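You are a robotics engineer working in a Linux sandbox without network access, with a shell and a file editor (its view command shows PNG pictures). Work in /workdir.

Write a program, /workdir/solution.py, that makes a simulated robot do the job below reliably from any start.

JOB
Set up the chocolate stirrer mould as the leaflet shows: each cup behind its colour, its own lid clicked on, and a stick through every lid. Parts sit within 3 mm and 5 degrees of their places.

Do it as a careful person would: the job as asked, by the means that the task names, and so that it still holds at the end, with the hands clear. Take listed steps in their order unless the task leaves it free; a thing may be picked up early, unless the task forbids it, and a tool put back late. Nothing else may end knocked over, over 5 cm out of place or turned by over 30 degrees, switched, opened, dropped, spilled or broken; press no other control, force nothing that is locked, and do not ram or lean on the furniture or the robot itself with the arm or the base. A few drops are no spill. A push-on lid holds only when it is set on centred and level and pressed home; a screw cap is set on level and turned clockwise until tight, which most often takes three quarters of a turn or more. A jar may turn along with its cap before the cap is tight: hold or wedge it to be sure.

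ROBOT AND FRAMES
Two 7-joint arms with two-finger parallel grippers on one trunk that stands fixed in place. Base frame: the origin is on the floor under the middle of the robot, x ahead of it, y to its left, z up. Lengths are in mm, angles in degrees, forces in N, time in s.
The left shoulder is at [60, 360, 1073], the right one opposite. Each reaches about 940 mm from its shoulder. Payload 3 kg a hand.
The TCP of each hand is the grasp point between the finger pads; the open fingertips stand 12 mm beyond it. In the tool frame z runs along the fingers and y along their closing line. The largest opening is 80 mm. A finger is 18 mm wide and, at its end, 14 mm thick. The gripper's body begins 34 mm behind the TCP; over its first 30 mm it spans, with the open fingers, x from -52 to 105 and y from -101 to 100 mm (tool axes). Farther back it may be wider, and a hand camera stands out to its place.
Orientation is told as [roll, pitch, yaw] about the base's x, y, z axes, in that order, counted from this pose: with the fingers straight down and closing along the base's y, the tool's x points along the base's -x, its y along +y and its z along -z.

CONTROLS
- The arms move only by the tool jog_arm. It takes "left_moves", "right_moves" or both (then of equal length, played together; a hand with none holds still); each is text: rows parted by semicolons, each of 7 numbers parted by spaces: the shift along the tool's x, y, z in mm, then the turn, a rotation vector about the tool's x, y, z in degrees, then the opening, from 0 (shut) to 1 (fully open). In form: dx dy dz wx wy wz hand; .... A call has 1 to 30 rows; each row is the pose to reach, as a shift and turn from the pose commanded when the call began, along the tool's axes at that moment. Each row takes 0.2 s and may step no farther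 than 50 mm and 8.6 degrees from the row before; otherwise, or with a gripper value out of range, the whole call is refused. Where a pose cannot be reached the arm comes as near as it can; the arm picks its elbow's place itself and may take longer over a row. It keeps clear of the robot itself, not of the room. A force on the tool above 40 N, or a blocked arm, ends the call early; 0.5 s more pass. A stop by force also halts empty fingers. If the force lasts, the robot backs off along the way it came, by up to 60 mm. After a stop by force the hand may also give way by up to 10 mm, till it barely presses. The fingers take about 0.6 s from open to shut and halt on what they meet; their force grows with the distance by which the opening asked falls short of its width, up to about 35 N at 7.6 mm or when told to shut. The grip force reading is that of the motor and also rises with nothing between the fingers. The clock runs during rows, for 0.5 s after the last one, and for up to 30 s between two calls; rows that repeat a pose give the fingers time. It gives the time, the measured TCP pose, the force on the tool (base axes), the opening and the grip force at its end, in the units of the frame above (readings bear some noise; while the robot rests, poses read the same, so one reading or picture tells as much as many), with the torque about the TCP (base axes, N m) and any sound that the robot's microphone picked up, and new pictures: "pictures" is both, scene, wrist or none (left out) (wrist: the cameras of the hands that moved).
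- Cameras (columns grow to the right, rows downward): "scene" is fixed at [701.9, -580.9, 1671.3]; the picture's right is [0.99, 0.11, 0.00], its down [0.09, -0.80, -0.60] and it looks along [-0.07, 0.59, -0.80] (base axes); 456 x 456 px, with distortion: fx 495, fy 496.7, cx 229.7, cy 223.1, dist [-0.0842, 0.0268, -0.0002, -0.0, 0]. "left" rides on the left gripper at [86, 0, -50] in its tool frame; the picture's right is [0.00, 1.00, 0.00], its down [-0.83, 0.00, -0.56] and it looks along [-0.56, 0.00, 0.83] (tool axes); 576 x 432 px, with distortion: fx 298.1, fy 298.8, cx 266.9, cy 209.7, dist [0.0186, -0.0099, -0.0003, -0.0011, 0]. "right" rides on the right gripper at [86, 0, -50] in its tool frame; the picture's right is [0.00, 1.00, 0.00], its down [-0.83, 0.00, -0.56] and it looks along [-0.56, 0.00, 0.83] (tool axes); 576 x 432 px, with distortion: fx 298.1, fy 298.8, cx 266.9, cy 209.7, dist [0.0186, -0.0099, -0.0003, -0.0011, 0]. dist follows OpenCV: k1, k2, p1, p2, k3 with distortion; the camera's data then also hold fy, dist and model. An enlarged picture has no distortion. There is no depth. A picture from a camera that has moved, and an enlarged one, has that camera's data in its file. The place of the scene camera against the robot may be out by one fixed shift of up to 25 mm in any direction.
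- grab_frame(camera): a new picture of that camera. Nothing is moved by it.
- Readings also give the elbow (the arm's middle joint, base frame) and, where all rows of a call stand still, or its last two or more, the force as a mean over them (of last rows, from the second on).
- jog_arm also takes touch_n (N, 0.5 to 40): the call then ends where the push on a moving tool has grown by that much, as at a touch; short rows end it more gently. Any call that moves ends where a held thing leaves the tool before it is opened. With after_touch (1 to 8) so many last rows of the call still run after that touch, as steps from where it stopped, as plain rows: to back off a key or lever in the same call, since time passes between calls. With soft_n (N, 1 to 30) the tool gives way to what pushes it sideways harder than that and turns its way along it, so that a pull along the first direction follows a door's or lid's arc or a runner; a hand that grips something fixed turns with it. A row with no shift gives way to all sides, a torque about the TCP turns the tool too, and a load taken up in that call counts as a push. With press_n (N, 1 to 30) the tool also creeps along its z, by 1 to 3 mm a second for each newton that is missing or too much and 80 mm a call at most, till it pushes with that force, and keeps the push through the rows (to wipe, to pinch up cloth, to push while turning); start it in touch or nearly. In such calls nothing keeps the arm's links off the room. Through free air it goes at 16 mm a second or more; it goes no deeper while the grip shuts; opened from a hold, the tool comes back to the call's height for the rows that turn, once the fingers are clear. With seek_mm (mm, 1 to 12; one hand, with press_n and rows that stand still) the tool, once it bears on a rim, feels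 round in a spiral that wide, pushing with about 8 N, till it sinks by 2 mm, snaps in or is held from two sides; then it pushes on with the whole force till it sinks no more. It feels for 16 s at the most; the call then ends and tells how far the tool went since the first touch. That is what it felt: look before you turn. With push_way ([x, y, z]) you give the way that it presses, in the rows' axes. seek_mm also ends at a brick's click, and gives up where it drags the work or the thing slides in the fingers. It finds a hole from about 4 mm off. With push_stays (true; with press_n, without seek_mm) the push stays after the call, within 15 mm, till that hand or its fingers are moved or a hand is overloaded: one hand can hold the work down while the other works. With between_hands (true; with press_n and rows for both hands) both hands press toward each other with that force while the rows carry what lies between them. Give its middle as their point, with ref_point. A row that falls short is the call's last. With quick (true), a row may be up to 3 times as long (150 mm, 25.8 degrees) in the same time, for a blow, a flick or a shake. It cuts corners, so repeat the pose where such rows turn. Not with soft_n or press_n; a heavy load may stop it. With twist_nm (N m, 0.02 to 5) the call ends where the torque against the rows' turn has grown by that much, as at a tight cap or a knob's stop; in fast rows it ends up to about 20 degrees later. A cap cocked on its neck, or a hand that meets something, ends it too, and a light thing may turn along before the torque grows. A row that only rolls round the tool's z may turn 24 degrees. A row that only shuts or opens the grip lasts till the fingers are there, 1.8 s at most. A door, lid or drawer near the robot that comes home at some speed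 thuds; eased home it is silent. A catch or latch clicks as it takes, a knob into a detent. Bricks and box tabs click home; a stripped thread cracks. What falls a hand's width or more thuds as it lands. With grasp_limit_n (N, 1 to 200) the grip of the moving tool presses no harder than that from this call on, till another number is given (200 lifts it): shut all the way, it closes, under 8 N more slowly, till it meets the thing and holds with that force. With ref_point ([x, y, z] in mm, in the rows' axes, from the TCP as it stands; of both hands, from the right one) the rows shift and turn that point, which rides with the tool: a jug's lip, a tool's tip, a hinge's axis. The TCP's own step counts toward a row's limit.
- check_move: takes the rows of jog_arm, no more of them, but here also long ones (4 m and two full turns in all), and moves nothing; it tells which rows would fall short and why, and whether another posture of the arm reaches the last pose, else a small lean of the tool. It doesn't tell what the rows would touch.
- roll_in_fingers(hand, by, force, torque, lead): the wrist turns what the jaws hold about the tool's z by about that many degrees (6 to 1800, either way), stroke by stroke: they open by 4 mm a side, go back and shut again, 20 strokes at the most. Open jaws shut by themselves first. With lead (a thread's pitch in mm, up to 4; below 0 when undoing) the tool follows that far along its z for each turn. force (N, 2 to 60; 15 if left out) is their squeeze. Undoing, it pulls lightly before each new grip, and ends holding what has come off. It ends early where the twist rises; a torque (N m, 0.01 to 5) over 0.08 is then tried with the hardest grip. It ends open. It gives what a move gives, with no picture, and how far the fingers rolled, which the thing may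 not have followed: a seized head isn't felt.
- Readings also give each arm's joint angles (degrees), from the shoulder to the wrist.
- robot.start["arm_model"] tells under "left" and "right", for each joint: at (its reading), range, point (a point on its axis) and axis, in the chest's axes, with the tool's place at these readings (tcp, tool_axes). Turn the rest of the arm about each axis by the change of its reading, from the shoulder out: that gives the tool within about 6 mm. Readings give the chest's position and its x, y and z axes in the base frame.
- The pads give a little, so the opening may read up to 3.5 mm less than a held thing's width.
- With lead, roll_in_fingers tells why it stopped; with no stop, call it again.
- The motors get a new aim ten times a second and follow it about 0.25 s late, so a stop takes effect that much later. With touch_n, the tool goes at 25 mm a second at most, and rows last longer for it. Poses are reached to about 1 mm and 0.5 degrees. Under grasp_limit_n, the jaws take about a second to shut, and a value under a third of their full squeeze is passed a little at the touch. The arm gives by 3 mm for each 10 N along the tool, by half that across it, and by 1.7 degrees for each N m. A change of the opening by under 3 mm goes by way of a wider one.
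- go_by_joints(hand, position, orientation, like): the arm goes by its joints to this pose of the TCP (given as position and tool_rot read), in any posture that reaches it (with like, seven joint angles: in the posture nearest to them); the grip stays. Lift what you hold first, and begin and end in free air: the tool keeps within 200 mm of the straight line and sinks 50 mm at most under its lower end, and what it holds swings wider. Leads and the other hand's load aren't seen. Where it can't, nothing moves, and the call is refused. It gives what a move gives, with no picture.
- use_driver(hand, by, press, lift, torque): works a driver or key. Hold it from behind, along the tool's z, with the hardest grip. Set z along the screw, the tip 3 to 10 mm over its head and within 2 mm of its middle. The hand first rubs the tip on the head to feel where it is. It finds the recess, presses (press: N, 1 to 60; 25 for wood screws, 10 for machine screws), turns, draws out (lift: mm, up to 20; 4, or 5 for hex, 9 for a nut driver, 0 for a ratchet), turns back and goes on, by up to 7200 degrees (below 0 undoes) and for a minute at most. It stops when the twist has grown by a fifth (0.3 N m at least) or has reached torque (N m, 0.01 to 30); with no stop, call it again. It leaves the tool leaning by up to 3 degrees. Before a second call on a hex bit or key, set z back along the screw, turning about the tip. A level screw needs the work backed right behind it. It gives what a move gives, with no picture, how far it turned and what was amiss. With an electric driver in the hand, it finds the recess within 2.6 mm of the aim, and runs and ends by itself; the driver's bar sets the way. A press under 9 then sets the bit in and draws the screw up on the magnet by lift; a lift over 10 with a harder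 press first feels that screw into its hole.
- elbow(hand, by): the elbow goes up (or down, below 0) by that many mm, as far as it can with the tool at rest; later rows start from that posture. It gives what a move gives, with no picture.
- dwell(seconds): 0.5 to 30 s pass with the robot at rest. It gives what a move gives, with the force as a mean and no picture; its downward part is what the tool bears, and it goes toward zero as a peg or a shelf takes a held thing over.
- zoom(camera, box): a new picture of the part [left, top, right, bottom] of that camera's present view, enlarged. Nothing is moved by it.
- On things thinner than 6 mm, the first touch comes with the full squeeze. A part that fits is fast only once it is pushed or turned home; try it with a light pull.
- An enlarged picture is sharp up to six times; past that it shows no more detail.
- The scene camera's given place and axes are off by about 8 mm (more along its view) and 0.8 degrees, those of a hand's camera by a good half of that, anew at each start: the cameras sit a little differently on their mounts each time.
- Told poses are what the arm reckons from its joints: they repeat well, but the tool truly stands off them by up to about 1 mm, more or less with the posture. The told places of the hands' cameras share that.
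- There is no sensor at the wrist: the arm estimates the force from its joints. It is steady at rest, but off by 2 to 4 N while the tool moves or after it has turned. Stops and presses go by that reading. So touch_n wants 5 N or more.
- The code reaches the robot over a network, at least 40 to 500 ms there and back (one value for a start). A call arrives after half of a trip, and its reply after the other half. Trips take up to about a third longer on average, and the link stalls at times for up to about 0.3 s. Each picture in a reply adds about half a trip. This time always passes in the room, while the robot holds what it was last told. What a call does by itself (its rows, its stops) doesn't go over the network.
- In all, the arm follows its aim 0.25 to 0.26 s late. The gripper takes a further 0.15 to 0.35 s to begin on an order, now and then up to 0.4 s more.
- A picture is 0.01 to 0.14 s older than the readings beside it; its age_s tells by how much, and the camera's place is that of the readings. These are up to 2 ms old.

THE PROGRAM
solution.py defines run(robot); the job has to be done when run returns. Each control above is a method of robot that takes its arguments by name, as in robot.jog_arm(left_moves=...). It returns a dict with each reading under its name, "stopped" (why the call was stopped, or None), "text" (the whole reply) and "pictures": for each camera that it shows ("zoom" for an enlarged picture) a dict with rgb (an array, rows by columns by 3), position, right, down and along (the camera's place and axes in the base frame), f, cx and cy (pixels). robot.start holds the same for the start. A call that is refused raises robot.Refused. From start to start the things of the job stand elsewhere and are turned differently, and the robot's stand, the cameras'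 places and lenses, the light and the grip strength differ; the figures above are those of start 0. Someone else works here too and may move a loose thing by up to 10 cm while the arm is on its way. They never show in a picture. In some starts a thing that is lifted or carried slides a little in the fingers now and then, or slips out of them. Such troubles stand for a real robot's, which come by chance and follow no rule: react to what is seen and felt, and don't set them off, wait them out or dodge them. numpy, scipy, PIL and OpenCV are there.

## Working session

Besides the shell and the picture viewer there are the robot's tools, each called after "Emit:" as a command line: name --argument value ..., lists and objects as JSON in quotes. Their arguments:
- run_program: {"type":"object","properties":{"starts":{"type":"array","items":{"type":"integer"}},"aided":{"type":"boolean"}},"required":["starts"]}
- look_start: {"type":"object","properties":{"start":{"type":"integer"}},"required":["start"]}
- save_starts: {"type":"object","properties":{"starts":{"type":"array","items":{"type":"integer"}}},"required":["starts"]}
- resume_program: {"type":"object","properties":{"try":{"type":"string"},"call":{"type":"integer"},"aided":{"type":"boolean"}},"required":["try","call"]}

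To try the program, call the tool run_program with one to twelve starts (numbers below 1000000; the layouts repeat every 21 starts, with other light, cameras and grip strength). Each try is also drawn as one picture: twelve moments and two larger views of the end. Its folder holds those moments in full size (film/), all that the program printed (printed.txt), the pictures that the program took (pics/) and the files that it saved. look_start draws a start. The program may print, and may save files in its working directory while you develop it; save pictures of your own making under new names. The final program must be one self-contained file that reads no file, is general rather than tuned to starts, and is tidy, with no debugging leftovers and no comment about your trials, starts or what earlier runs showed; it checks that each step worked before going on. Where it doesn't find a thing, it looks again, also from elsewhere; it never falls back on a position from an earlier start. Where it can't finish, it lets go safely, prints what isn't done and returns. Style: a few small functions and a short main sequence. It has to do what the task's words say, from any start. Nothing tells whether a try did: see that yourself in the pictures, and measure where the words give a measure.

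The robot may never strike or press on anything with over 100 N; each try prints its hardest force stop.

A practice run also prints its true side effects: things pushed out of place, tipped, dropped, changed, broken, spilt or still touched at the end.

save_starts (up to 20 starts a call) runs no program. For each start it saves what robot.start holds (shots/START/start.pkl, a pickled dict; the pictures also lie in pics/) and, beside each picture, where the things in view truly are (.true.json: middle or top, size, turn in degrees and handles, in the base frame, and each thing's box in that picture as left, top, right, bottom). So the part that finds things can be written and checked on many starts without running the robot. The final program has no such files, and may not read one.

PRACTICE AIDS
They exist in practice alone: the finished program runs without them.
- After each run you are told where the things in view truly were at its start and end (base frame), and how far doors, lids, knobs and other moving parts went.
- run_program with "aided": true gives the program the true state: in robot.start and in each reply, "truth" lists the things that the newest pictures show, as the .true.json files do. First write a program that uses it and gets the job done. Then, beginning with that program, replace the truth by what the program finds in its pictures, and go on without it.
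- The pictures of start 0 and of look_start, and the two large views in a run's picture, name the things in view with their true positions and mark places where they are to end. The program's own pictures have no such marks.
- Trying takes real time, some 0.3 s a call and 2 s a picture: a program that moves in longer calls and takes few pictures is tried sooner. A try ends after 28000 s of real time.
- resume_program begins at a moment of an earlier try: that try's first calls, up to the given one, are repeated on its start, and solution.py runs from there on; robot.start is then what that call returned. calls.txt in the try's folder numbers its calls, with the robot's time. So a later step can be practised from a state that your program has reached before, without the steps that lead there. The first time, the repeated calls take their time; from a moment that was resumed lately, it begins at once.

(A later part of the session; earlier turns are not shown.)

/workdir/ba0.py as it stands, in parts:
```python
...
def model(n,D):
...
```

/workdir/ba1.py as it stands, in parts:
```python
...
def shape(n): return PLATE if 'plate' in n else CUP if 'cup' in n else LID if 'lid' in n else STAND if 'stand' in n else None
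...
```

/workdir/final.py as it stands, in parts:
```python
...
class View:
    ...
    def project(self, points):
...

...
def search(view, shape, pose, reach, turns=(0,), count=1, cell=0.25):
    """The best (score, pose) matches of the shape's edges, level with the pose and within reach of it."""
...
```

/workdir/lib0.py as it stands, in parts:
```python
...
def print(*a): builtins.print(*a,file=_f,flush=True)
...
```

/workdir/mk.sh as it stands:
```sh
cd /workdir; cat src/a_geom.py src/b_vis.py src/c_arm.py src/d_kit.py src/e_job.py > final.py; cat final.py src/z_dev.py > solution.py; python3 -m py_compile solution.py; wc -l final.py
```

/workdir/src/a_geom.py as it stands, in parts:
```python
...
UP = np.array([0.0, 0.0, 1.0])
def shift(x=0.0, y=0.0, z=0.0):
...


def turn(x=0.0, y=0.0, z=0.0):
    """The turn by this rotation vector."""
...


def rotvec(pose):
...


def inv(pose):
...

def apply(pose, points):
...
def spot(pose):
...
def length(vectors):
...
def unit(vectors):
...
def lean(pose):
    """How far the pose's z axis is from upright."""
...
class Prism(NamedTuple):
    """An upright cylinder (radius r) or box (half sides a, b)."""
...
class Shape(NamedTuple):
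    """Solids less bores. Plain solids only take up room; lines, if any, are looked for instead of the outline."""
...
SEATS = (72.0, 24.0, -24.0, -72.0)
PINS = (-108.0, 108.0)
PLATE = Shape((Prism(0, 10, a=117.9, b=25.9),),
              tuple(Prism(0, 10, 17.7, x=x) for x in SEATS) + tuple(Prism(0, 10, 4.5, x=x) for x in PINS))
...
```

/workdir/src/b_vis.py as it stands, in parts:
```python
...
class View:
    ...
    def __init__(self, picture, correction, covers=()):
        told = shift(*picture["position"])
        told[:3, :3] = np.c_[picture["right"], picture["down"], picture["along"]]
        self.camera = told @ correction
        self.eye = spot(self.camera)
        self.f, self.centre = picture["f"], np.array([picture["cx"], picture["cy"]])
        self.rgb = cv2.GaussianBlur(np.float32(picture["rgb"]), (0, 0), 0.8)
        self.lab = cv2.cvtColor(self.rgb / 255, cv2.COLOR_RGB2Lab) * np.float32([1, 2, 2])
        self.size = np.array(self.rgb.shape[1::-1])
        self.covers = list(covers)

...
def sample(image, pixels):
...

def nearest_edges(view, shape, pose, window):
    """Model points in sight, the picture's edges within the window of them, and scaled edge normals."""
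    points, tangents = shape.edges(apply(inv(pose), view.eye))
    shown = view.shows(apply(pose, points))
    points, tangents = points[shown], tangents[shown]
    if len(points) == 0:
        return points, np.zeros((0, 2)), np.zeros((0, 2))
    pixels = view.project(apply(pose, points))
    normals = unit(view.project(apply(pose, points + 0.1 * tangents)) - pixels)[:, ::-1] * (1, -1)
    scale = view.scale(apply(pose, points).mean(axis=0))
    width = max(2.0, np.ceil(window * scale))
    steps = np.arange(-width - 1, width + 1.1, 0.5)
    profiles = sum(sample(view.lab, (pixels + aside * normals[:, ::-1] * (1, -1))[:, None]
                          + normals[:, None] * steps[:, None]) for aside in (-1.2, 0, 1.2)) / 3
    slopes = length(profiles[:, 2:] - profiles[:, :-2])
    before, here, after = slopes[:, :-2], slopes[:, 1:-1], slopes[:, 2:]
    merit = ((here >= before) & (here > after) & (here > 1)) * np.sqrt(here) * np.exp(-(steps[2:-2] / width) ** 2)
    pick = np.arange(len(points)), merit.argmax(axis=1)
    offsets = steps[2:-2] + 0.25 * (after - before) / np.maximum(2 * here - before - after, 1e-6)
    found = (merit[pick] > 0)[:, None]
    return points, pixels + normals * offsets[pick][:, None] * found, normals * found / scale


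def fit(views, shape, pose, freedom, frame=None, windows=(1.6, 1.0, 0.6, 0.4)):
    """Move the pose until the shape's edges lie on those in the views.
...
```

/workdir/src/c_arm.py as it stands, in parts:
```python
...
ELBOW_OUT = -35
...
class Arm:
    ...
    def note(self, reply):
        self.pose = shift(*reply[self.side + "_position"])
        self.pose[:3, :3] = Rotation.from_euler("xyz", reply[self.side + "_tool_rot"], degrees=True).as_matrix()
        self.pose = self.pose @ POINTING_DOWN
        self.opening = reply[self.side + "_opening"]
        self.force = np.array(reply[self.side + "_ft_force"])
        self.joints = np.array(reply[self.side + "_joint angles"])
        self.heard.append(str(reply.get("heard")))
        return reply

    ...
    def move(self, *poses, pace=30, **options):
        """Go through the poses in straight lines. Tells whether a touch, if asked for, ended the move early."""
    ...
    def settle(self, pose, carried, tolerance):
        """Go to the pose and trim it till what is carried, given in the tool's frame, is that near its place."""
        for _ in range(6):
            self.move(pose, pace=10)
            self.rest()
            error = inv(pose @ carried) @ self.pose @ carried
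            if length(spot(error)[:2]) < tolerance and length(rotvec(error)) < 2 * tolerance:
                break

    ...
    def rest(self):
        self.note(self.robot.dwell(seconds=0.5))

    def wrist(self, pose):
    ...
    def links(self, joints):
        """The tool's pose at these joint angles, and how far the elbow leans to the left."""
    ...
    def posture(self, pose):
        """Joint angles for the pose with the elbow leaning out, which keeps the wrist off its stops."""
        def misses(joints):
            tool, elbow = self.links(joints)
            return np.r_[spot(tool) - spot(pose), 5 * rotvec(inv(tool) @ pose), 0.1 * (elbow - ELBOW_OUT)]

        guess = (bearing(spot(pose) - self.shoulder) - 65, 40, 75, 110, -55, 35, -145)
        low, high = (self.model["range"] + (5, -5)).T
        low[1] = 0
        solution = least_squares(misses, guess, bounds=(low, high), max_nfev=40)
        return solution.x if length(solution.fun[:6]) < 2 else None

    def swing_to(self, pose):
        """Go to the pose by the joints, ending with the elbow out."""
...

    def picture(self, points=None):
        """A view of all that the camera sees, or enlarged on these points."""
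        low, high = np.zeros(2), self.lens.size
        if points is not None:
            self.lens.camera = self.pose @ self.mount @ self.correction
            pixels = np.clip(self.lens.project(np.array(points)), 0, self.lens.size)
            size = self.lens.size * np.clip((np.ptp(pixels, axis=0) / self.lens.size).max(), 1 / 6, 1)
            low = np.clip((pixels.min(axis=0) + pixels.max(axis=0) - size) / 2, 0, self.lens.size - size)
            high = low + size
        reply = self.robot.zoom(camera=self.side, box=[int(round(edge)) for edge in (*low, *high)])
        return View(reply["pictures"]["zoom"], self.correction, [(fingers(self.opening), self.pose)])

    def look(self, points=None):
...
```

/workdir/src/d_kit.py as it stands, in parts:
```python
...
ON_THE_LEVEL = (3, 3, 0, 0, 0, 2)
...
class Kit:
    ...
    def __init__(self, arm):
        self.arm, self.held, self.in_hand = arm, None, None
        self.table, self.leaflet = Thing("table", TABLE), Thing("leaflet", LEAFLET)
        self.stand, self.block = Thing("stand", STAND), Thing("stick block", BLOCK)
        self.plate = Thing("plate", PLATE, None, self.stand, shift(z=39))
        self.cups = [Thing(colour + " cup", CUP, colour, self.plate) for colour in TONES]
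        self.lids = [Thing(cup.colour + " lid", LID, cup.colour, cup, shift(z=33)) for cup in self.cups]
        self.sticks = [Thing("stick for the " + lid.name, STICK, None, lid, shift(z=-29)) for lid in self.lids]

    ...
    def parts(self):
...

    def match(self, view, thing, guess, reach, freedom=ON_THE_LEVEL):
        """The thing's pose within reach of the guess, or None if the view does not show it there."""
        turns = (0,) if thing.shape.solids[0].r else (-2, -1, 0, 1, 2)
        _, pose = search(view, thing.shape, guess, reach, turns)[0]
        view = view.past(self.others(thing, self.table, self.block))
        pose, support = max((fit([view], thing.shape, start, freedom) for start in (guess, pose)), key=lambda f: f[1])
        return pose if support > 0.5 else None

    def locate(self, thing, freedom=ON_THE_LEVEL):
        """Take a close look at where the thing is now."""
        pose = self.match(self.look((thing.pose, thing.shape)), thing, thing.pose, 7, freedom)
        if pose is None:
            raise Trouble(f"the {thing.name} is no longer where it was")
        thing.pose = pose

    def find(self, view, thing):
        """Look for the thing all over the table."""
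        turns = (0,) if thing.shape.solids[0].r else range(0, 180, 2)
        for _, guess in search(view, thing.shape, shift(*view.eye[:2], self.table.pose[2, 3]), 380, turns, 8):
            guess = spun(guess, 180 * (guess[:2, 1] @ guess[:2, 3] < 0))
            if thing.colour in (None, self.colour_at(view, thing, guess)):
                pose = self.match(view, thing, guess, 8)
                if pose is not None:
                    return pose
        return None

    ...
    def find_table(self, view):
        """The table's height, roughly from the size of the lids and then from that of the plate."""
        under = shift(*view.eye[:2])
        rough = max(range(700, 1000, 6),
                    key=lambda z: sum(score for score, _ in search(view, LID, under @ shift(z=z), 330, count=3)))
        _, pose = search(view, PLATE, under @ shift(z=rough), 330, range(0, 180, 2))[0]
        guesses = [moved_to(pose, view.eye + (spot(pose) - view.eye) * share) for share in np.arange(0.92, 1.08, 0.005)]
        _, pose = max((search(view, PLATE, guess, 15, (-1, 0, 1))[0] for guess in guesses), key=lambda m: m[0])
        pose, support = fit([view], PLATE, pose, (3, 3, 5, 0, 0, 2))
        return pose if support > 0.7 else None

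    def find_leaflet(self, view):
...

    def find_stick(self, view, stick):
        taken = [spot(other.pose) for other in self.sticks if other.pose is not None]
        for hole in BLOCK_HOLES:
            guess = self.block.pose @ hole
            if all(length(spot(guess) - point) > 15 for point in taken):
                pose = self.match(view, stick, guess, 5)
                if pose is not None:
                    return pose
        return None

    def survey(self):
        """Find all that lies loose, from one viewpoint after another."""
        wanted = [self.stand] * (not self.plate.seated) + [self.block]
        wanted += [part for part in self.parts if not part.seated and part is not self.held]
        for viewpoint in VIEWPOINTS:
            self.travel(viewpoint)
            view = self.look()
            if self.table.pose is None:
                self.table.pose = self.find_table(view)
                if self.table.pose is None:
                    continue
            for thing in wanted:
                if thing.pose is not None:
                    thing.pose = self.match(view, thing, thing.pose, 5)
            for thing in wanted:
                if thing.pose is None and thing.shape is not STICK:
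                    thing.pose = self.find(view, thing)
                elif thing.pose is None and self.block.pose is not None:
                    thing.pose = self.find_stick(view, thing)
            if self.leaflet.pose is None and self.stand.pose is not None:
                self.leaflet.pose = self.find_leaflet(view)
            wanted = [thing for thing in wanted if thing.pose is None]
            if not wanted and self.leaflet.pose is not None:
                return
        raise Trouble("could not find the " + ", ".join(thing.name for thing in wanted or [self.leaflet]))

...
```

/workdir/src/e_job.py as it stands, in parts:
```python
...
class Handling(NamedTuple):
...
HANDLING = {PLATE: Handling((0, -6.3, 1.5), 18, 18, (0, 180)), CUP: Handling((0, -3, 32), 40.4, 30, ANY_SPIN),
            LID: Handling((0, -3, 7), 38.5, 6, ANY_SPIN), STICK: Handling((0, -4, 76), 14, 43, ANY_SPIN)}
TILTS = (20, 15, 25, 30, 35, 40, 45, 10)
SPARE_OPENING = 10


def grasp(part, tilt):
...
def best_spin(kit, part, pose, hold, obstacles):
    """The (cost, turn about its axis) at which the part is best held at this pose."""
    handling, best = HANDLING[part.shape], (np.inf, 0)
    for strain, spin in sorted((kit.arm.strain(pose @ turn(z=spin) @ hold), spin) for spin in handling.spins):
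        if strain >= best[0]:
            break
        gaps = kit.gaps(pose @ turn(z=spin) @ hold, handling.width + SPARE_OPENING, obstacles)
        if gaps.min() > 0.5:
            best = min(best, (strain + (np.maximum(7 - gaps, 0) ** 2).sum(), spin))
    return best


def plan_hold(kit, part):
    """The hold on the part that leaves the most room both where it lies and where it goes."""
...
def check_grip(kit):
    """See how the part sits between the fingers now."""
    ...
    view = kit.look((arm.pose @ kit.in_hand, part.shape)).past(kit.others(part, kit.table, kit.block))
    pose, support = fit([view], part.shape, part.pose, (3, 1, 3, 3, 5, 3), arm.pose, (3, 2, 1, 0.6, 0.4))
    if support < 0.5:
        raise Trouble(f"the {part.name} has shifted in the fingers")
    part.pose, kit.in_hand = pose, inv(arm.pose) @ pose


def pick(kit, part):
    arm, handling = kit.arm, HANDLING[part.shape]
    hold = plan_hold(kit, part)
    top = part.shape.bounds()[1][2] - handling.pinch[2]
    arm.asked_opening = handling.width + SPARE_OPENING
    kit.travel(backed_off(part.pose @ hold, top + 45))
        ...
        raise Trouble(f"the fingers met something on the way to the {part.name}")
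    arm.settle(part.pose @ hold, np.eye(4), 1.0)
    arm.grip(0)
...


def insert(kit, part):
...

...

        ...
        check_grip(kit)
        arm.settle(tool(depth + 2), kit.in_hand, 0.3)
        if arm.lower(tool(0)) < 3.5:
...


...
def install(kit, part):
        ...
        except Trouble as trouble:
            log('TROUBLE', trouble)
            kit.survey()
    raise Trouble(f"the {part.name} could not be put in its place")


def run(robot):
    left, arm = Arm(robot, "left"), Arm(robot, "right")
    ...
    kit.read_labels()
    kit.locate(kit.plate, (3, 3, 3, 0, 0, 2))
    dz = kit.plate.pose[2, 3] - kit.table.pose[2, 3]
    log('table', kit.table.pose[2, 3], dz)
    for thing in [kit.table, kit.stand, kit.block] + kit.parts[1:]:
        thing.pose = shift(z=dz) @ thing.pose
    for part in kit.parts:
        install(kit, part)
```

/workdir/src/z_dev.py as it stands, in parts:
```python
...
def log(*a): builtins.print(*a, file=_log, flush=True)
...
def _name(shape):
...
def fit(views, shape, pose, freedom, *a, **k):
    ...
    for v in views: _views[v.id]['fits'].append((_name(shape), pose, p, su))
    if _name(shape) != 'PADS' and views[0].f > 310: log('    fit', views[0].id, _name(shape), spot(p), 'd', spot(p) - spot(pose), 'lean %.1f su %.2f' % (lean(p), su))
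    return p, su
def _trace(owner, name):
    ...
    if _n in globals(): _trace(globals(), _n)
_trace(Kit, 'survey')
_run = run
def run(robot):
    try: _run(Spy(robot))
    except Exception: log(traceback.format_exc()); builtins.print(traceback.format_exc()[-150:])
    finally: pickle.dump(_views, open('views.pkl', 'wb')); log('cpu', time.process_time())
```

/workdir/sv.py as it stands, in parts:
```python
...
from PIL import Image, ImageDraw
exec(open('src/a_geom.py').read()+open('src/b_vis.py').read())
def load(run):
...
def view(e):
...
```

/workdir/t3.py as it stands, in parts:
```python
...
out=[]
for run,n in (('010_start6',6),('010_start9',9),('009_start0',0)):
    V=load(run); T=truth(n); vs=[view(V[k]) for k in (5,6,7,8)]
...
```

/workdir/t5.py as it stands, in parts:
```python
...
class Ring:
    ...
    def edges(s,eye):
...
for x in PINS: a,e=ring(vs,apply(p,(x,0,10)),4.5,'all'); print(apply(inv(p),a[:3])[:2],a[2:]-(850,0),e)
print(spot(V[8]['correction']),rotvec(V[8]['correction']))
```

View /workdir/pics/m1.png

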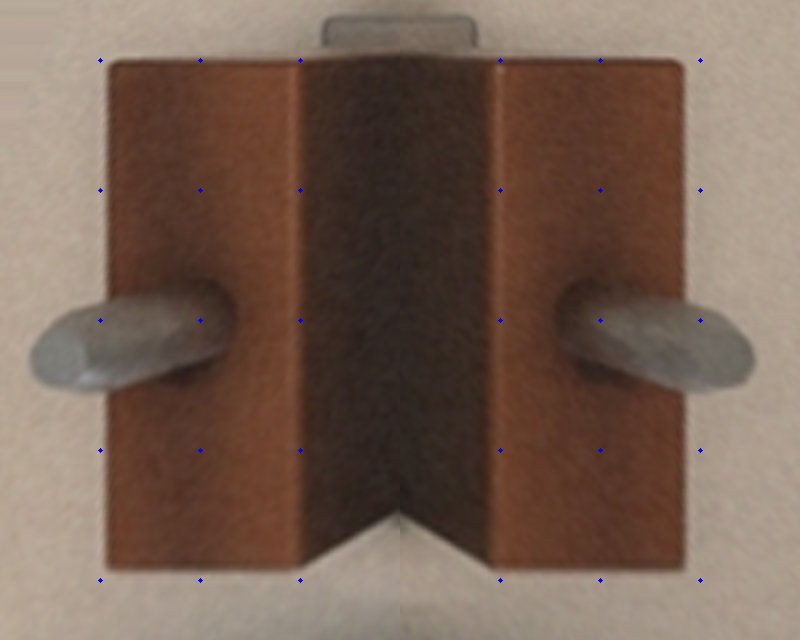

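```bash
cd /workdir && python3 - <<'E'
s=open('src/a_geom.py').read()
i=s.index("PLATE = Shape"); j=s.index("BLOCK = ")
s=s[:i]+'''PLATE = Shape((Prism(0.3, 9.6, a=117.9, b=25.9),),
              tuple(Prism(0, 9.6, 17.7, x=x) for x in SEATS) + tuple(Prism(0, 9.6, 4.5, x=x) for x in PINS))
STAND = Shape(tuple(Prism(3, 39.5, a=9.85, b=25.85, x=x) for x in PINS), (),
              tuple(Prism(40, 57, 4, x=x) for x in PINS)
              + (Prism(0, 2.9, a=118, b=30), Prism(0, 19, a=97, b=1.5, y=-27)))
CUP = Shape((Prism(29.6, 38.5, 20.4),), (Prism(4, 39, 15.1),), (Prism(0, 30, 16.5),))
LID = Shape((Prism(5.8, 13.5, 19.4),), (Prism(0.1, 14, 5.1),), (Prism(0, 6, 14),))
STICK = Shape((Prism(76, 88.8, 6.9), Prism(0, 76, 3.2)), (), (Prism(88, 90, 5.5),))
'''+s[j:]
open('src/a_geom.py','w').write(s)
s=open('src/b_vis.py').read()
s=s.replace('''(0, 0), 0.8)
''','''(0, 0), 0.65 + self.f / 2000)
''').replace('''        self.size = np''','''        self.grain = np.median(length(np.diff(self.lab[::3], axis=1)))
        self.size = np''')
s=s.replace('''    profiles = sum(sample(view.lab, (pixels + aside * normals[:, ::-1] * (1, -1))[:, None]
                          + normals[:, None] * steps[:, None]) for aside in (-1.2, 0, 1.2)) / 3
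    slopes = length(profiles[:, 2:] - profiles[:, :-2])
    before, here, after = slopes[:, :-2], slopes[:, 1:-1], slopes[:, 2:]
    merit = ((here >= before) & (here > after) & (here > 1)) * np.sqrt(here) * np.exp(-(steps[2:-2] / width) ** 2)
''','''    profiles = np.array([sample(view.lab, (pixels + aside * normals[:, ::-1] * (1, -1))[:, None]
                                + normals[:, None] * steps[:, None]) for aside in (-2, 0, 2)])
    slopes = length((profiles[:, :, 2:] - profiles[:, :, :-2]).mean(axis=0))
    before, here, after = slopes[:, :-2], slopes[:, 1:-1], slopes[:, 2:]
    clutter = GR * view.grain + AL * length(profiles[2] - profiles[0])[:, 2:-2]
    merit = ((here >= before) & (here > after) & (here > clutter)) * np.sqrt(here) * np.exp(-(steps[2:-2] / width) ** 2)
''').replace("def nearest_edges","GR, AL = 1.5, 0.5\n\n\ndef nearest_edges")
open('src/b_vis.py','w').write(s)
E
cat > t8.py <<'E'
import sv
from t2 import *
V=load('011*'); rng=np.random.default_rng(0)
items=[(k,view(e),e['fits'][-1]) for k,e in enumerate(V) if e['fits'] and k>6 and k<97]
print('grain',np.percentile([v.grain for k,v,f in items],[0,50,100]))
offs={k:[shift(*rng.uniform(12,30)*unit(rng.normal(size=2))) for _ in range(2)] for k,v,f in items}
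for GR,AL in ((1.5,0),(2.5,0),(1.5,.5),(1.5,1),(2.5,.5)):
    sv.GR,sv.AL=GR,AL; R={}
    for k,v,(nm,p0,p,su) in items:
        sh=getattr(sv,nm); fr=(3,3,3,2,2,1)
        R.setdefault(nm,([],[]))[0].append(fit([v],sh,p,fr)[1])
        R[nm][1].extend(fit([v],sh,o@p,fr)[1] for o in offs[k])
    print(GR,AL,*['%s +%s -%s'%(n,np.percentile(a,[0,10,50]),np.percentile(b,[50,90,100])) for n,(a,b) in R.items()],sep='\n   ')
E
python3 t8.py
```

```text
grain [0.49 0.66 0.9 ]
1.5
   0
   STAND +[0.76 0.76 0.76] -[0.32 0.34 0.34]
   PLATE +[0.67 0.7  0.91] -[0.26 0.29 0.38]
   CUP +[0.96 0.97 0.99] -[0.24 0.31 0.35]
   LID +[0.93 0.94 0.99] -[0.22 0.31 0.42]
   STICK +[0.78 0.8  0.97] -[0.18 0.38 0.48]
2.5
   0
   STAND +[0.61 0.62 0.66] -[0.21 0.33 0.36]
   PLATE +[0.65 0.68 0.89] -[0.11 0.15 0.25]
   CUP +[0.83 0.87 0.95] -[0.09 0.17 0.2 ]
   LID +[0.89 0.91 0.97] -[0.1  0.19 0.23]
   STICK +[0.69 0.72 0.93] -[0.11 0.26 0.4 ]
1.5
   0.5
   STAND +[0.57 0.58 0.63] -[0.17 0.41 0.51]
   PLATE +[0.63 0.66 0.84] -[0.07 0.14 0.19]
   CUP +[0.72 0.84 0.93] -[0.04 0.09 0.13]
   LID +[0.86 0.88 0.97] -[0.06 0.12 0.16]
   STICK +[0.63 0.69 0.88] -[0.04 0.17 0.31]
1.5
   1
   STAND +[0.51 0.51 0.52] -[0.17 0.41 0.51]
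   PLATE +[0.58 0.6  0.77] -[0.03 0.06 0.14]
   CUP +[0.6  0.71 0.83] -[0.01 0.06 0.1 ]
   LID +[0.65 0.66 0.9 ] -[0.02 0.08 0.11]
   STICK +[0.48 0.6  0.75] -[0.02 0.12 0.26]
2.5
   0.5
   STAND +[0.53 0.53 0.55] -[0.18 0.42 0.52]
   PLATE +[0.61 0.62 0.8 ] -[0.05 0.09 0.15]
   CUP +[0.59 0.74 0.86] -[0.02 0.07 0.12]
   LID +[0.68 0.73 0.94] -[0.04 0.11 0.15]
   STICK +[0.58 0.67 0.8 ] -[0.02 0.17 0.3 ]
```

```bash
cd /workdir && python3 - <<'E'
s=open('src/b_vis.py').read()
s=s.replace("GR, AL = 1.5, 0.5\n\n\n","").replace("GR * view.grain + AL *","1.5 * view.grain + 0.2 *")
open('src/b_vis.py','w').write(s)
s=open('src/c_arm.py').read()
s=s.replace("length(spot(error)[:2]) < tolerance","length(spot(error)) < tolerance")
open('src/c_arm.py','w').write(s)
s=open('src/d_kit.py').read()
s=s.replace("shift(z=39)","shift(z=40)").replace("shift(z=33)","shift(z=33.2)").replace("def locate(self, thing, freedom=ON_THE_LEVEL)","def locate(self, thing, freedom=(3, 3, 2, 0, 0, 2))")
open('src/d_kit.py','w').write(s)
s=open('src/e_job.py').read()
s=s.replace("Handling((0, -3, 7), 38.5","Handling((0, -3, 7.7), 38.5")
s=s.replace('''    pose, support = fit([view], part.shape, part.pose, (3, 1, 3, 3, 5, 3), arm.pose, (3, 2, 1, 0.6, 0.4))
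    if support < 0.5:
''','''    pose, support = None, 0.6
    for slide in SLIDES:
        trial = fit([view], part.shape, arm.pose @ slide @ kit.in_hand, (3, 1, 3, 3, 5, 3), arm.pose, (2.5, 1.5, 0.8, 0.4))
        if trial[1] > support + 0.01:
            pose, support = trial
        if support > 0.96:
            break
    if pose is None:
''').replace("SPARE_OPENING = 10\n","""SPARE_OPENING = 10
SLIDES = [shift(z=z) @ turn(y=angle) for z in (0, 4) for angle in (0, 3, -3, 7, -7, 12, -12)]
""")
s=s.replace("kit.in_hand, 0.3)","kit.in_hand, 0.6)").replace("np.eye(4), 1.0)","np.eye(4), 0.7)")
s=s.replace('''    kit.locate(kit.plate, (3, 3, 3, 0, 0, 2))
    dz = kit.plate.pose[2, 3] - kit.table.pose[2, 3]
    log('table', kit.table.pose[2, 3], dz)
    for thing in [kit.table, kit.stand, kit.block] + kit.parts[1:]:
        thing.pose = shift(z=dz) @ thing.pose
''',"    log('table', kit.table.pose[2, 3])\n")
s=s.replace('''            log('TROUBLE', trouble)
''','''            log('TROUBLE', trouble)
            kit.arm.rest()
            if kit.held and kit.arm.opening < HANDLING[part.shape].width - 6:
                kit.held = None
                log('LOST')
''')
open('src/e_job.py','w').write(s)
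s=open('src/z_dev.py').read()
s=s.replace("    if _name(shape) != 'PADS' and views[0].f > 310: log('    fit', views[0].id, _name(shape), spot(p), 'd', spot(p) - spot(pose), 'lean %.1f su %.2f' % (lean(p), su))\n","")
s=s.replace("_trace(Kit, 'survey')\n","""_trace(Kit, 'survey')
def _seen(owner, name):
    f = owner[name] if isinstance(owner, dict) else getattr(owner, name)
    def g(*a, **k):
        try: return f(*a, **k)
        finally:
            F = _views[-1]['fits']
            if F:
                n, _, p, su = max(F, key=lambda x: x[3]); _views[-1]['fits'] = [(n, F[0][1], p, su)]
                log('   ', name, 'v%d' % (len(_views) - 1), n, spot(p), 'd', spot(p) - spot(F[0][1]), 'lean %.1f su %.2f/%.2f n%d' % (lean(p), su, F[0][3], len(F)))
    owner.__setitem__(name, g) if isinstance(owner, dict) else setattr(owner, name, g)
_seen(Kit, 'locate'); _seen(globals(), 'check_grip')
""")
open('src/z_dev.py','w').write(s)
E
sh mk.sh
cat > sm.py <<'E'
import sys,glob,re
for d in sorted(sum((glob.glob('runs/'+a) for a in sys.argv[1:]),[])):
    L=open(d+'/log.txt').read().split('\n'); print('==',d,len(L),end=' ')
    print('snaps',sum("'snap'" in l for l in L),'stops',sum("'stopped'" in l for l in L),'seated',sum(l.startswith('SEATED') for l in L),*[l[:12] for l in L if l.startswith(('table','cpu'))])
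    su={}
    for l in L:
        m=re.match(r'\s+(locate|check_grip) v\d+ (\w+) .* su ([\d.]+)',l)
        if m: su.setdefault(m[1][0]+m[2],[]).append(float(m[3]))
    print('   min su',*['%s %.2f'%(k,min(v)) for k,v in su.items()])
    cur=''
    for i,l in enumerate(L):
        if l.startswith('>'): cur=l[2:].split(' cpu')[0]
        if l.startswith(('TROUBLE','LOST','NOTE','> set_down','> press')) or re.match(r'\w*(Error|Trouble|Refused)',l): print('  ',i,cur,':',l[:150])
        elif 'heard' in l and "'snap'" not in l: print('  ',i,cur,':',l[l.index('heard'):][:100])
E
```

```text
876 final.py
```

Emit:
run_program --starts '[0,1,7]' --aided true

```text
start 0: the program ran to its end; ended at 50 s after 19 calls; force stops 0; side effects: none; picture: runs/012_start0/film.png
truly, at the start (base frame, mm): mould stand middle [764.0, -36.0, 878.0], turned -39.0 degrees; four-hole plate middle [688.0, -90.0, 855.0], turned -45.0 degrees; brown mould cup middle [594.0, -127.0, 869.0], turned -37.0 degrees; wooden stirrer stick middle [596.0, 115.0, 901.0], turned -54.0 degrees; cream mould cup middle [502.0, 25.0, 869.0], turned -70.0 degrees; wooden stirrer stick middle [624.0, 76.0, 901.0], turned -54.0 degrees; orange mould cup middle [657.0, -173.0, 869.0], turned -32.0 degrees; wooden stirrer stick middle [560.0, 89.0, 901.0], turned -54.0 degrees; green mould cup middle [558.0, -61.0, 869.0], turned -38.0 degrees; wooden stirrer stick middle [589.0, 50.0, 901.0], turned -54.0 degrees; brown mould lid middle [823.0, -250.0, 857.0], turned -61.0 degrees; cream mould lid middle [931.0, -148.0, 857.0], turned -54.0 degrees; orange mould lid middle [715.0, -220.0, 857.0], turned -61.0 degrees; green mould lid middle [751.0, -281.0, 857.0], turned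 -6.0 degrees; stick block middle [592.0, 82.0, 864.0], turned -54.0 degrees; leaflet middle [838.0, 112.0, 983.0], turned -45.0 degrees
truly, at the end (base frame, mm): mould stand middle [764.0, -36.0, 878.0], turned -39.0 degrees; four-hole plate middle [688.0, -90.0, 855.0], turned -45.0 degrees; brown mould cup middle [594.0, -127.0, 869.0], turned -37.0 degrees; wooden stirrer stick middle [596.0, 115.0, 901.0], turned -54.0 degrees; cream mould cup middle [502.0, 25.0, 869.0], turned -70.0 degrees; wooden stirrer stick middle [624.0, 76.0, 901.0], turned -54.0 degrees; orange mould cup middle [657.0, -173.0, 869.0], turned -32.0 degrees; wooden stirrer stick middle [560.0, 89.0, 901.0], turned -54.0 degrees; green mould cup middle [558.0, -61.0, 869.0], turned -38.0 degrees; wooden stirrer stick middle [589.0, 50.0, 901.0], turned -54.0 degrees; brown mould lid middle [823.0, -250.0, 857.0], turned -61.0 degrees; cream mould lid middle [931.0, -148.0, 857.0], turned -54.0 degrees; orange mould lid middle [715.0, -220.0, 857.0], turned -61.0 degrees; green mould lid middle [751.0, -281.0, 857.0], turned -6.0 degrees; stick block middle [592.0, 82.0, 864.0], turned -54.0 degrees
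 raise Trouble("could not find the " + ", ".join(thing.name for thing in wanted or [self.leaflet]))
<run_path>.Trouble: could not find the orange cup

start 1: the program ran to its end; ended at 552 s after 435 calls; force stops 0; side effects: none; picture: runs/012_start1/film.png
truly, at the start (base frame, mm): mould stand middle [725.0, -6.0, 878.0], turned -45.0 degrees; four-hole plate middle [653.0, -54.0, 855.0], turned -45.0 degrees; brown mould cup middle [557.0, -94.0, 869.0], turned 75.0 degrees; wooden stirrer stick middle [581.0, 156.0, 901.0], turned -40.0 degrees; cream mould cup middle [488.0, 84.0, 869.0], turned -32.0 degrees; wooden stirrer stick middle [618.0, 125.0, 901.0], turned -40.0 degrees; orange mould cup middle [616.0, -148.0, 869.0], turned -165.0 degrees; wooden stirrer stick middle [552.0, 123.0, 901.0], turned -40.0 degrees; green mould cup middle [471.0, 8.0, 869.0], turned -41.0 degrees; wooden stirrer stick middle [589.0, 92.0, 901.0], turned -40.0 degrees; brown mould lid middle [790.0, -178.0, 857.0], turned -22.0 degrees; cream mould lid middle [867.0, -156.0, 857.0], turned -51.0 degrees; orange mould lid middle [681.0, -184.0, 857.0], turned -11.0 degrees; green mould lid middle [760.0, -250.0, 857.0], turned 97.0 degrees; stick block middle [585.0, 124.0, 864.0], turned -40.0 degrees; leaflet middle [812.0, 140.0, 983.0], turned -44.0 degrees
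truly, at the end (base frame, mm): mould stand middle [725.0, -6.0, 878.0], turned -45.0 degrees; four-hole plate middle [725.0, -5.0, 895.0], turned -45.0 degrees; brown mould cup middle [675.0, 47.0, 889.0], turned 30.0 degrees; wooden stirrer stick middle [776.0, -56.0, 919.0], turned -58.0 degrees; cream mould cup middle [709.0, 13.0, 889.0], turned -89.0 degrees; wooden stirrer stick middle [709.0, 13.0, 919.0], turned -52.0 degrees; orange mould cup middle [743.0, -22.0, 889.0], turned 158.0 degrees; wooden stirrer stick middle [743.0, -21.0, 919.0], turned -57.0 degrees; green mould cup middle [776.0, -56.0, 889.0], turned -76.0 degrees; wooden stirrer stick middle [675.0, 48.0, 919.0], turned -46.0 degrees; brown mould lid middle [675.0, 47.0, 910.0], turned -58.0 degrees; cream mould lid middle [709.0, 13.0, 910.0], turned -53.0 degrees; orange mould lid middle [743.0, -22.0, 910.0], turned -35.0 degrees; green mould lid middle [776.0, -56.0, 910.0], turned 92.0 degrees; stick block middle [584.0, 124.0, 864.0], turned -40.0 degrees; leaflet middle [812.0, 140.0, 983.0], turned -44.0 degrees

start 7: the program ran to its end; ended at 403 s after 282 calls; force stops 0; side effects: none; picture: runs/012_start7/film.png
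truly, at the start (base frame, mm): mould stand middle [753.0, -5.0, 878.0], turned -47.0 degrees; four-hole plate middle [666.0, -46.0, 855.0], turned -43.0 degrees; brown mould cup middle [583.0, -77.0, 869.0], turned -44.0 degrees; wooden stirrer stick middle [601.0, 171.0, 901.0], turned -61.0 degrees; cream mould cup middle [467.0, 34.0, 869.0], turned -107.0 degrees; wooden stirrer stick middle [624.0, 129.0, 901.0], turned -61.0 degrees; orange mould cup middle [640.0, -126.0, 869.0], turned -48.0 degrees; wooden stirrer stick middle [562.0, 149.0, 901.0], turned -61.0 degrees; green mould cup middle [523.0, -18.0, 869.0], turned -29.0 degrees; wooden stirrer stick middle [586.0, 107.0, 901.0], turned -61.0 degrees; brown mould lid middle [793.0, -180.0, 857.0], turned -51.0 degrees; cream mould lid middle [899.0, -123.0, 857.0], turned -38.0 degrees; orange mould lid middle [686.0, -174.0, 857.0], turned -49.0 degrees; green mould lid middle [745.0, -272.0, 857.0], turned 168.0 degrees; leaflet middle [816.0, 148.0, 983.0], turned -46.0 degrees; stick block middle [593.0, 139.0, 864.0], turned -61.0 degrees
truly, at the end (base frame, mm): mould stand middle [753.0, -5.0, 878.0], turned -47.0 degrees; four-hole plate middle [753.0, -5.0, 895.0], turned -47.0 degrees; brown mould cup middle [703.0, 47.0, 889.0], turned -91.0 degrees; wooden stirrer stick middle [601.0, 171.0, 901.0], turned -61.0 degrees; cream mould cup middle [737.0, 13.0, 889.0], turned -170.0 degrees; wooden stirrer stick middle [624.0, 129.0, 901.0], turned -61.0 degrees; orange mould cup middle [769.0, -23.0, 889.0], turned -85.0 degrees; wooden stirrer stick middle [562.0, 149.0, 901.0], turned -61.0 degrees; green mould cup middle [803.0, -59.0, 889.0], turned -66.0 degrees; wooden stirrer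 stick middle [586.0, 107.0, 901.0], turned -61.0 degrees; brown mould lid middle [793.0, -180.0, 857.0], turned -51.0 degrees; cream mould lid middle [899.0, -123.0, 857.0], turned -38.0 degrees; orange mould lid middle [769.0, -23.0, 910.0], turned -76.0 degrees; green mould lid middle [803.0, -59.0, 910.0], turned 166.0 degrees; leaflet middle [816.0, 148.0, 983.0], turned -46.0 degrees; stick block middle [593.0, 139.0, 864.0], turned -61.0 degrees
e 862, in install
    raise Trouble(f"the {part.name} could not be put in its place")
<run_path>.Trouble: the cream lid could not be put in its place
```

```bash
cd /workdir && python3 sm.py '012*'
```

```text
== runs/012_start0 23 snaps 0 stops 0 seated 0 cpu 22.87131
   min su
== runs/012_start1 492 snaps 4 stops 0 seated 13 table 849.86 cpu 58.28716
   min su lSTAND 0.71 lPLATE 0.94 cPLATE 0.92 lCUP 0.95 cCUP 0.92 lLID 0.87 cLID 0.95 lSTICK 0.72 cSTICK 0.91
== runs/012_start7 317 snaps 2 stops 0 seated 7 table 849.12 cpu 48.08153
   min su lSTAND 0.83 lPLATE 0.90 cPLATE 0.92 lCUP 0.96 cCUP 0.93 lLID 0.87 cLID 0.97
   280 pick cream lid : TROUBLE the fingers met something on the way to the cream lid
   290 pick cream lid : TROUBLE the fingers met something on the way to the cream lid
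   300 pick cream lid : TROUBLE the fingers met something on the way to the cream lid
```

```bash
cd /workdir && sed -n 270,281p runs/012_start7/log.txt | cut -c1-200; cat > t9.py <<'E'
from t2 import *
V=load('012_start0')
for k in (5,6):
  v=view(V[k])
  for s,p in search(v,CUP,shift(*v.eye[:2],850),380,(0,),10): print(k,round(s,2),spot(p))
  print([(n,spot(p),round(su,2)) for n,p0,p,su in V[k]['fits'] if n=='CUP' and length(spot(p)[:2]-(657,-173))<20])
E
python3 t9.py
```

```text
   #245 jog t 345.6 [769.7, -23.3, 924.2] [0.3, 19.1, 168.5] F [0.5, -0.1, -0.7] op 43.5 q [0, 53, 41, 75, -55, 55, -115]  
   #246 jog t 346.9 [769.8, -23.3, 946.8] [0.2, 19.1, 168.5] F [-1.5, -0.1, -1.5] op 43.5 q [0, 51, 41, 75, -53, 57, -116]  
   #247 jog t 348.9 [725.7, -14.5, 961.5] [0.3, 19.2, 168.5] F [-0.1, -1.3, 0.4] op 43.5 q [-3, 44, 43, 86, -52, 55, -111]  
    locate v57 LID [768.8 -23.8 902.5] d [-0.9 -0.1 -0.3] lean 0.6 su 0.94/0.94 n2
SEATED orange lid [-0.5 -0.7 -0.3] [ 0.2 -0.6 -0. ]
> pick cream lid cpu 43
   #250 jog t 355.9 [865.6, -157.4, 925.4] [-0.9, 38.7, -121.6] F [-0.3, -0.9, -1.8] op 48.5 q [-31, 99, 97, 67, -83, 58, -209]  
    locate v58 LID [ 899.2 -124.   849. ] d [ 0.5 -0.1 -0.1] lean 0.0 su 1.00/1.00 n2
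   #253 jog t 359.0 [865.9, -155.1, 924.4] [-0.9, 38.8, -121.6] F [-0.6, -1.4, -2.1] op 48.5 q [-31, 99, 97, 66, -83, 58, -209]  
    locate v59 LID [ 899.3 -123.9  849.2] d [0.1 0.1 0.2] lean 0.0 su 1.00/1.00 n2
   #256 jog t 361.8 [867.2, -152.3, 920.0] [-0.9, 38.8, -121.6] F [-0.1, -0.3, -0.1] op 48.5 q [-30, 99, 97, 66, -83, 58, -209] {'touch_n': 10} 
TROUBLE the fingers met something on the way to the cream lid
5 0.96 [ 657.08 -172.69  850.  ]
5 0.94 [557.48 -61.09 850.  ]
5 0.93 [ 711.08 -209.89  850.  ]
5 0.9 [ 593.48 -127.09  850.  ]
5 0.89 [501.08  24.11 850.  ]
5 0.84 [ 744.68 -267.49  850.  ]
5 0.74 [ 810.68 -236.29  850.  ]
5 0.66 [ 912.68 -141.49  850.  ]
5 0.6 [666.68 -74.29 850.  ]
5 0.59 [635.48 -43.09 850.  ]
[('CUP', array([ 657.07, -175.06,  847.74]), np.float64(0.5)), ('CUP', array([ 657.07, -175.06,  847.74]), np.float64(0.5))]
6 0.95 [ 657.49 -172.94  850.  ]
6 0.93 [557.89 -60.14 850.  ]
6 0.9 [ 704.29 -202.94  850.  ]
6 0.89 [501.49  25.06 850.  ]
6 0.86 [ 593.89 -126.14  850.  ]
6 0.79 [ 737.89 -259.34  850.  ]
6 0.65 [ 802.69 -228.14  850.  ]
6 0.6 [658.69 -63.74 850.  ]
6 0.59 [626.29 -32.54 850.  ]
6 0.58 [689.89 -94.94 850.  ]
[('CUP', array([ 658.05, -173.36,  847.74]), np.float64(0.43)), ('CUP', array([ 658.08, -173.32,  847.74]), np.float64(0.39))]
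```

```bash
cd /workdir && cat > t9.py <<'E'
from t2 import *
V=load('012_start0'); ims=[]
for k in (5,6):
  v=view(V[k]); print([(n[0],round(float(su),2)) for n,p0,p,su in V[k]['fits']])
  n,p0,p,su=[f for f in V[k]['fits'] if f[0]=='CUP' and length(spot(f[2])[:2]-(657,-173))<20][0]
  c=v.project(spot(p)+30*UP).astype(int)-30; im=cv2.resize(v.raw[c[1]:c[1]+60,c[0]:c[0]+60],None,fx=7,fy=7,interpolation=cv2.INTER_CUBIC)
  for u in (v.project(apply(p,CUP.edges(apply(inv(p),v.eye))[0]))-c+.5)*7: cv2.circle(im,(int(u[0]),int(u[1])),1,(0,0,255),-1)
  ims.append(im)
Image.fromarray(np.hstack(ims)).save('pics/m1.png')
for r in ('009_start0','012_start0'): c=load(r)[5]['correction']; print(spot(c),rotvec(c))
E
python3 t9.py
```

```text
[('P', 0.88), ('S', 0.74), ('S', 0.74), ('B', 0.89), ('B', 0.92), ('P', 0.88), ('P', 0.88), ('C', 0.48), ('C', 0.5), ('C', 0.22), ('C', 0.31), ('C', 0.52), ('C', 0.52), ('C', 0.5), ('C', 0.5), ('C', 0.3), ('C', 0.26), ('C', 0.58), ('C', 0.58), ('L', 0.54), ('L', 0.63), ('L', 0.46), ('L', 0.47), ('L', 0.39), ('L', 0.33), ('L', 0.43), ('L', 0.43), ('L', 0.4), ('L', 0.4), ('L', 0.49), ('L', 0.49), ('L', 0.39), ('L', 0.39), ('S', 0.57), ('S', 0.53), ('S', 0.58), ('S', 0.58), ('S', 0.52), ('S', 0.54), ('S', 0.38), ('S', 0.39)]
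[('C', 0.51), ('C', 0.49), ('C', 0.43), ('C', 0.39), ('C', 0.26), ('C', 0.26), ('L', 0.36), ('L', 0.31), ('L', 0.44), ('L', 0.44), ('L', 0.24), ('L', 0.28), ('L', 0.28), ('L', 0.23), ('L', 0.54), ('L', 0.54), ('S', 0.58), ('S', 0.55)]
[-2.25 -2.33  0.78] [-0.51  0.73 -0.22]
[-2.31 -2.16  0.69] [-0.5   0.72 -0.28]
```

View /workdir/pics/m1.png

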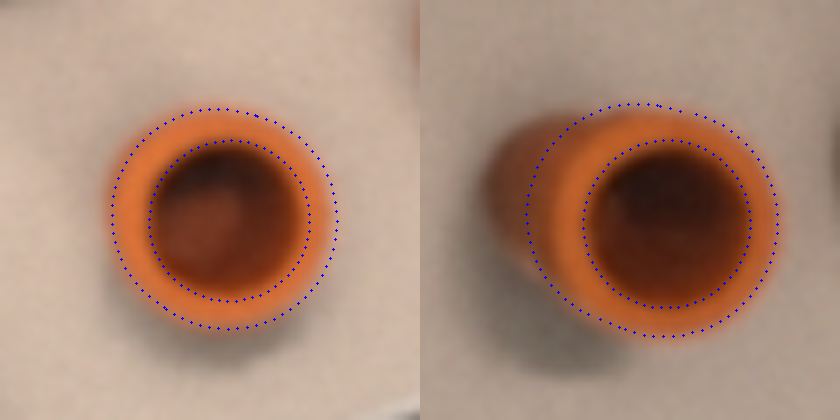

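```bash
cd /workdir && cat > p1.py <<'E'
import pickle,time,re,sys
exec(open('src/a_geom.py').read()+open('src/b_vis.py').read()+open('src/c_arm.py').read())
class R: start=pickle.load(open('shots/7/start.pkl','rb'))
a=Arm(R,'right')
for run in sys.argv[1:]:
  out=[];Q=[]
  for l in open('runs/%s/log.txt'%run):
    m=re.search(r' q (\[.*?\])',l)
    if m: q=np.array(eval(m[1]),float); Q.append(q)
    if l.startswith(('> insert','> let_go')): out.append(round(a.links(q)[1]))
  print(out,np.min(Q[3:],0),np.max(Q[3:],0))
E
python3 p1.py 011_start2 012_start1 012_start7
```

```text
[-41, -47, -18, -34, -22, -29, -22, -24, -15, -21, -18, -24, -15, -19, -27, -18, -20, -16, -19, -21, -16, -22, -20, -22, -16, -26] [ -76.    2.   31.   80.  -81.   -2. -180.] [   9.   56.  112.  155.   -3.   56. -102.]
[-43, -47, -27, -36, -26, -31, -32, -31, -23, -28, -30, -32, -23, -26, -30, -25, -36, -25, -35, -35, -31, -33, -33, -32, -31, -33] [ -68.   20.   34.   66.  -95.    1. -171.] [  5.  62. 111. 143. -42.  57. -95.]
[-45, -49, -30, -37, -30, -35, -29, -31, -26, -30, -29, -34, -27, -32] [ -68.   24.   41.   66.  -90.    3. -209.] [  6.  99. 111. 141. -51.  65. -97.]
```

```bash
cd /workdir && python3 - <<'E'
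s=open('src/c_arm.py').read()
s=s.replace("0.1 * (elbow - ELBOW_OUT)","elbow - ELBOW_OUT").replace('(self.model["range"] + (5, -5)).T','(self.model["range"] + (12, -12)).T').replace("length(solution.fun[:6]) < 2","length(solution.fun) < 2").replace("max_nfev=40","max_nfev=20, ftol=0.01, gtol=0.01")
s=s.replace('''    def picture(self''','''    def ease_elbow(self):
        """Bring the elbow back if it has wandered."""
        if abs(self.links(self.joints)[1] - ELBOW_OUT) > 9:
            self.move(shift(z=60) @ self.pose)
            self.swing_to(self.pose)

    def picture(self''')
open('src/c_arm.py','w').write(s)
s=open('src/e_job.py').read()
s=s.replace('''        gaps = kit.gaps(pose @ turn(z=spin) @ hold, handling.width + SPARE_OPENING, obstacles)
        if gaps.min() > 0.5:
            best = min(best, (strain + (np.maximum(7 - gaps, 0) ** 2).sum(), spin))
''','''        tool = pose @ turn(z=spin) @ hold
        gaps = kit.gaps(tool, handling.width + SPARE_OPENING, obstacles)
        cost = strain + (np.maximum(7 - gaps, 0) ** 2).sum()
        if gaps.min() > 0.5 and cost < best[0] and kit.arm.posture(tool) is not None:
            best = cost, spin
''')
s=s.replace("    hold = plan_hold(kit, part)\n","    hold = plan_hold(kit, part)\n    arm.ease_elbow()\n")
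open('src/e_job.py','w').write(s)
s=open('src/d_kit.py').read()
s=s.replace('''    def match(self, view, thing, guess, reach, freedom=ON_THE_LEVEL):
        """The thing's pose within reach of the guess, or None if the view does not show it there."""
        turns = (0,) if thing.shape.solids[0].r else (-2, -1, 0, 1, 2)
        _, pose = search(view, thing.shape, guess, reach, turns)[0]
''','''    def match(self, thing, guess, freedom=ON_THE_LEVEL):
        """The thing's pose near the guess, or None if a close look does not show it there."""
        view = self.look((guess, thing.shape))
        turns = (0,) if thing.shape.solids[0].r else (-2, -1, 0, 1, 2)
        _, pose = search(view, thing.shape, guess, 7, turns)[0]
''').replace("support > 0.5 ","support > 0.55 ")
s=s.replace("self.match(self.look((thing.pose, thing.shape)), thing, thing.pose, 7, freedom)","self.match(thing, thing.pose, freedom)").replace("self.match(view, thing, guess, 8)","self.match(thing, guess)").replace("self.match(view, stick, guess, 5)","self.match(stick, guess)").replace("self.match(view, thing, thing.pose, 5)","self.match(thing, thing.pose)").replace("find_stick(self, view, stick)","find_stick(self, stick)").replace("self.find_stick(view, thing)","self.find_stick(thing)")
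s=s.replace('''        pose, support = fit([view], PLATE, pose, (3, 3, 5, 0, 0, 2))
        return pose if support > 0.7 else None
''','''        return self.match(self.plate, pose, (3, 3, 5, 0, 0, 2))
''')
open('src/d_kit.py','w').write(s)
s=open('src/c_arm.py').read()
s=s.replace('''        self.note(self.robot.dwell(seconds=0.5))
''','''        """Wait till the arm has come to rest."""
        if not self.still:
            self.note(self.robot.dwell(seconds=0.5))
        self.still = True
''').replace("        self.heard.append(","        self.still = False\n        self.heard.append(")
open('src/c_arm.py','w').write(s)
s=open('src/z_dev.py').read()
s=s.replace("_seen(Kit, 'locate')","_seen(Kit, 'match')")
open('src/z_dev.py','w').write(s)
s=open('sm.py').read().replace("locate|","match|")
open('sm.py','w').write(s)
E
sh mk.sh
```

```text
889 final.py
```

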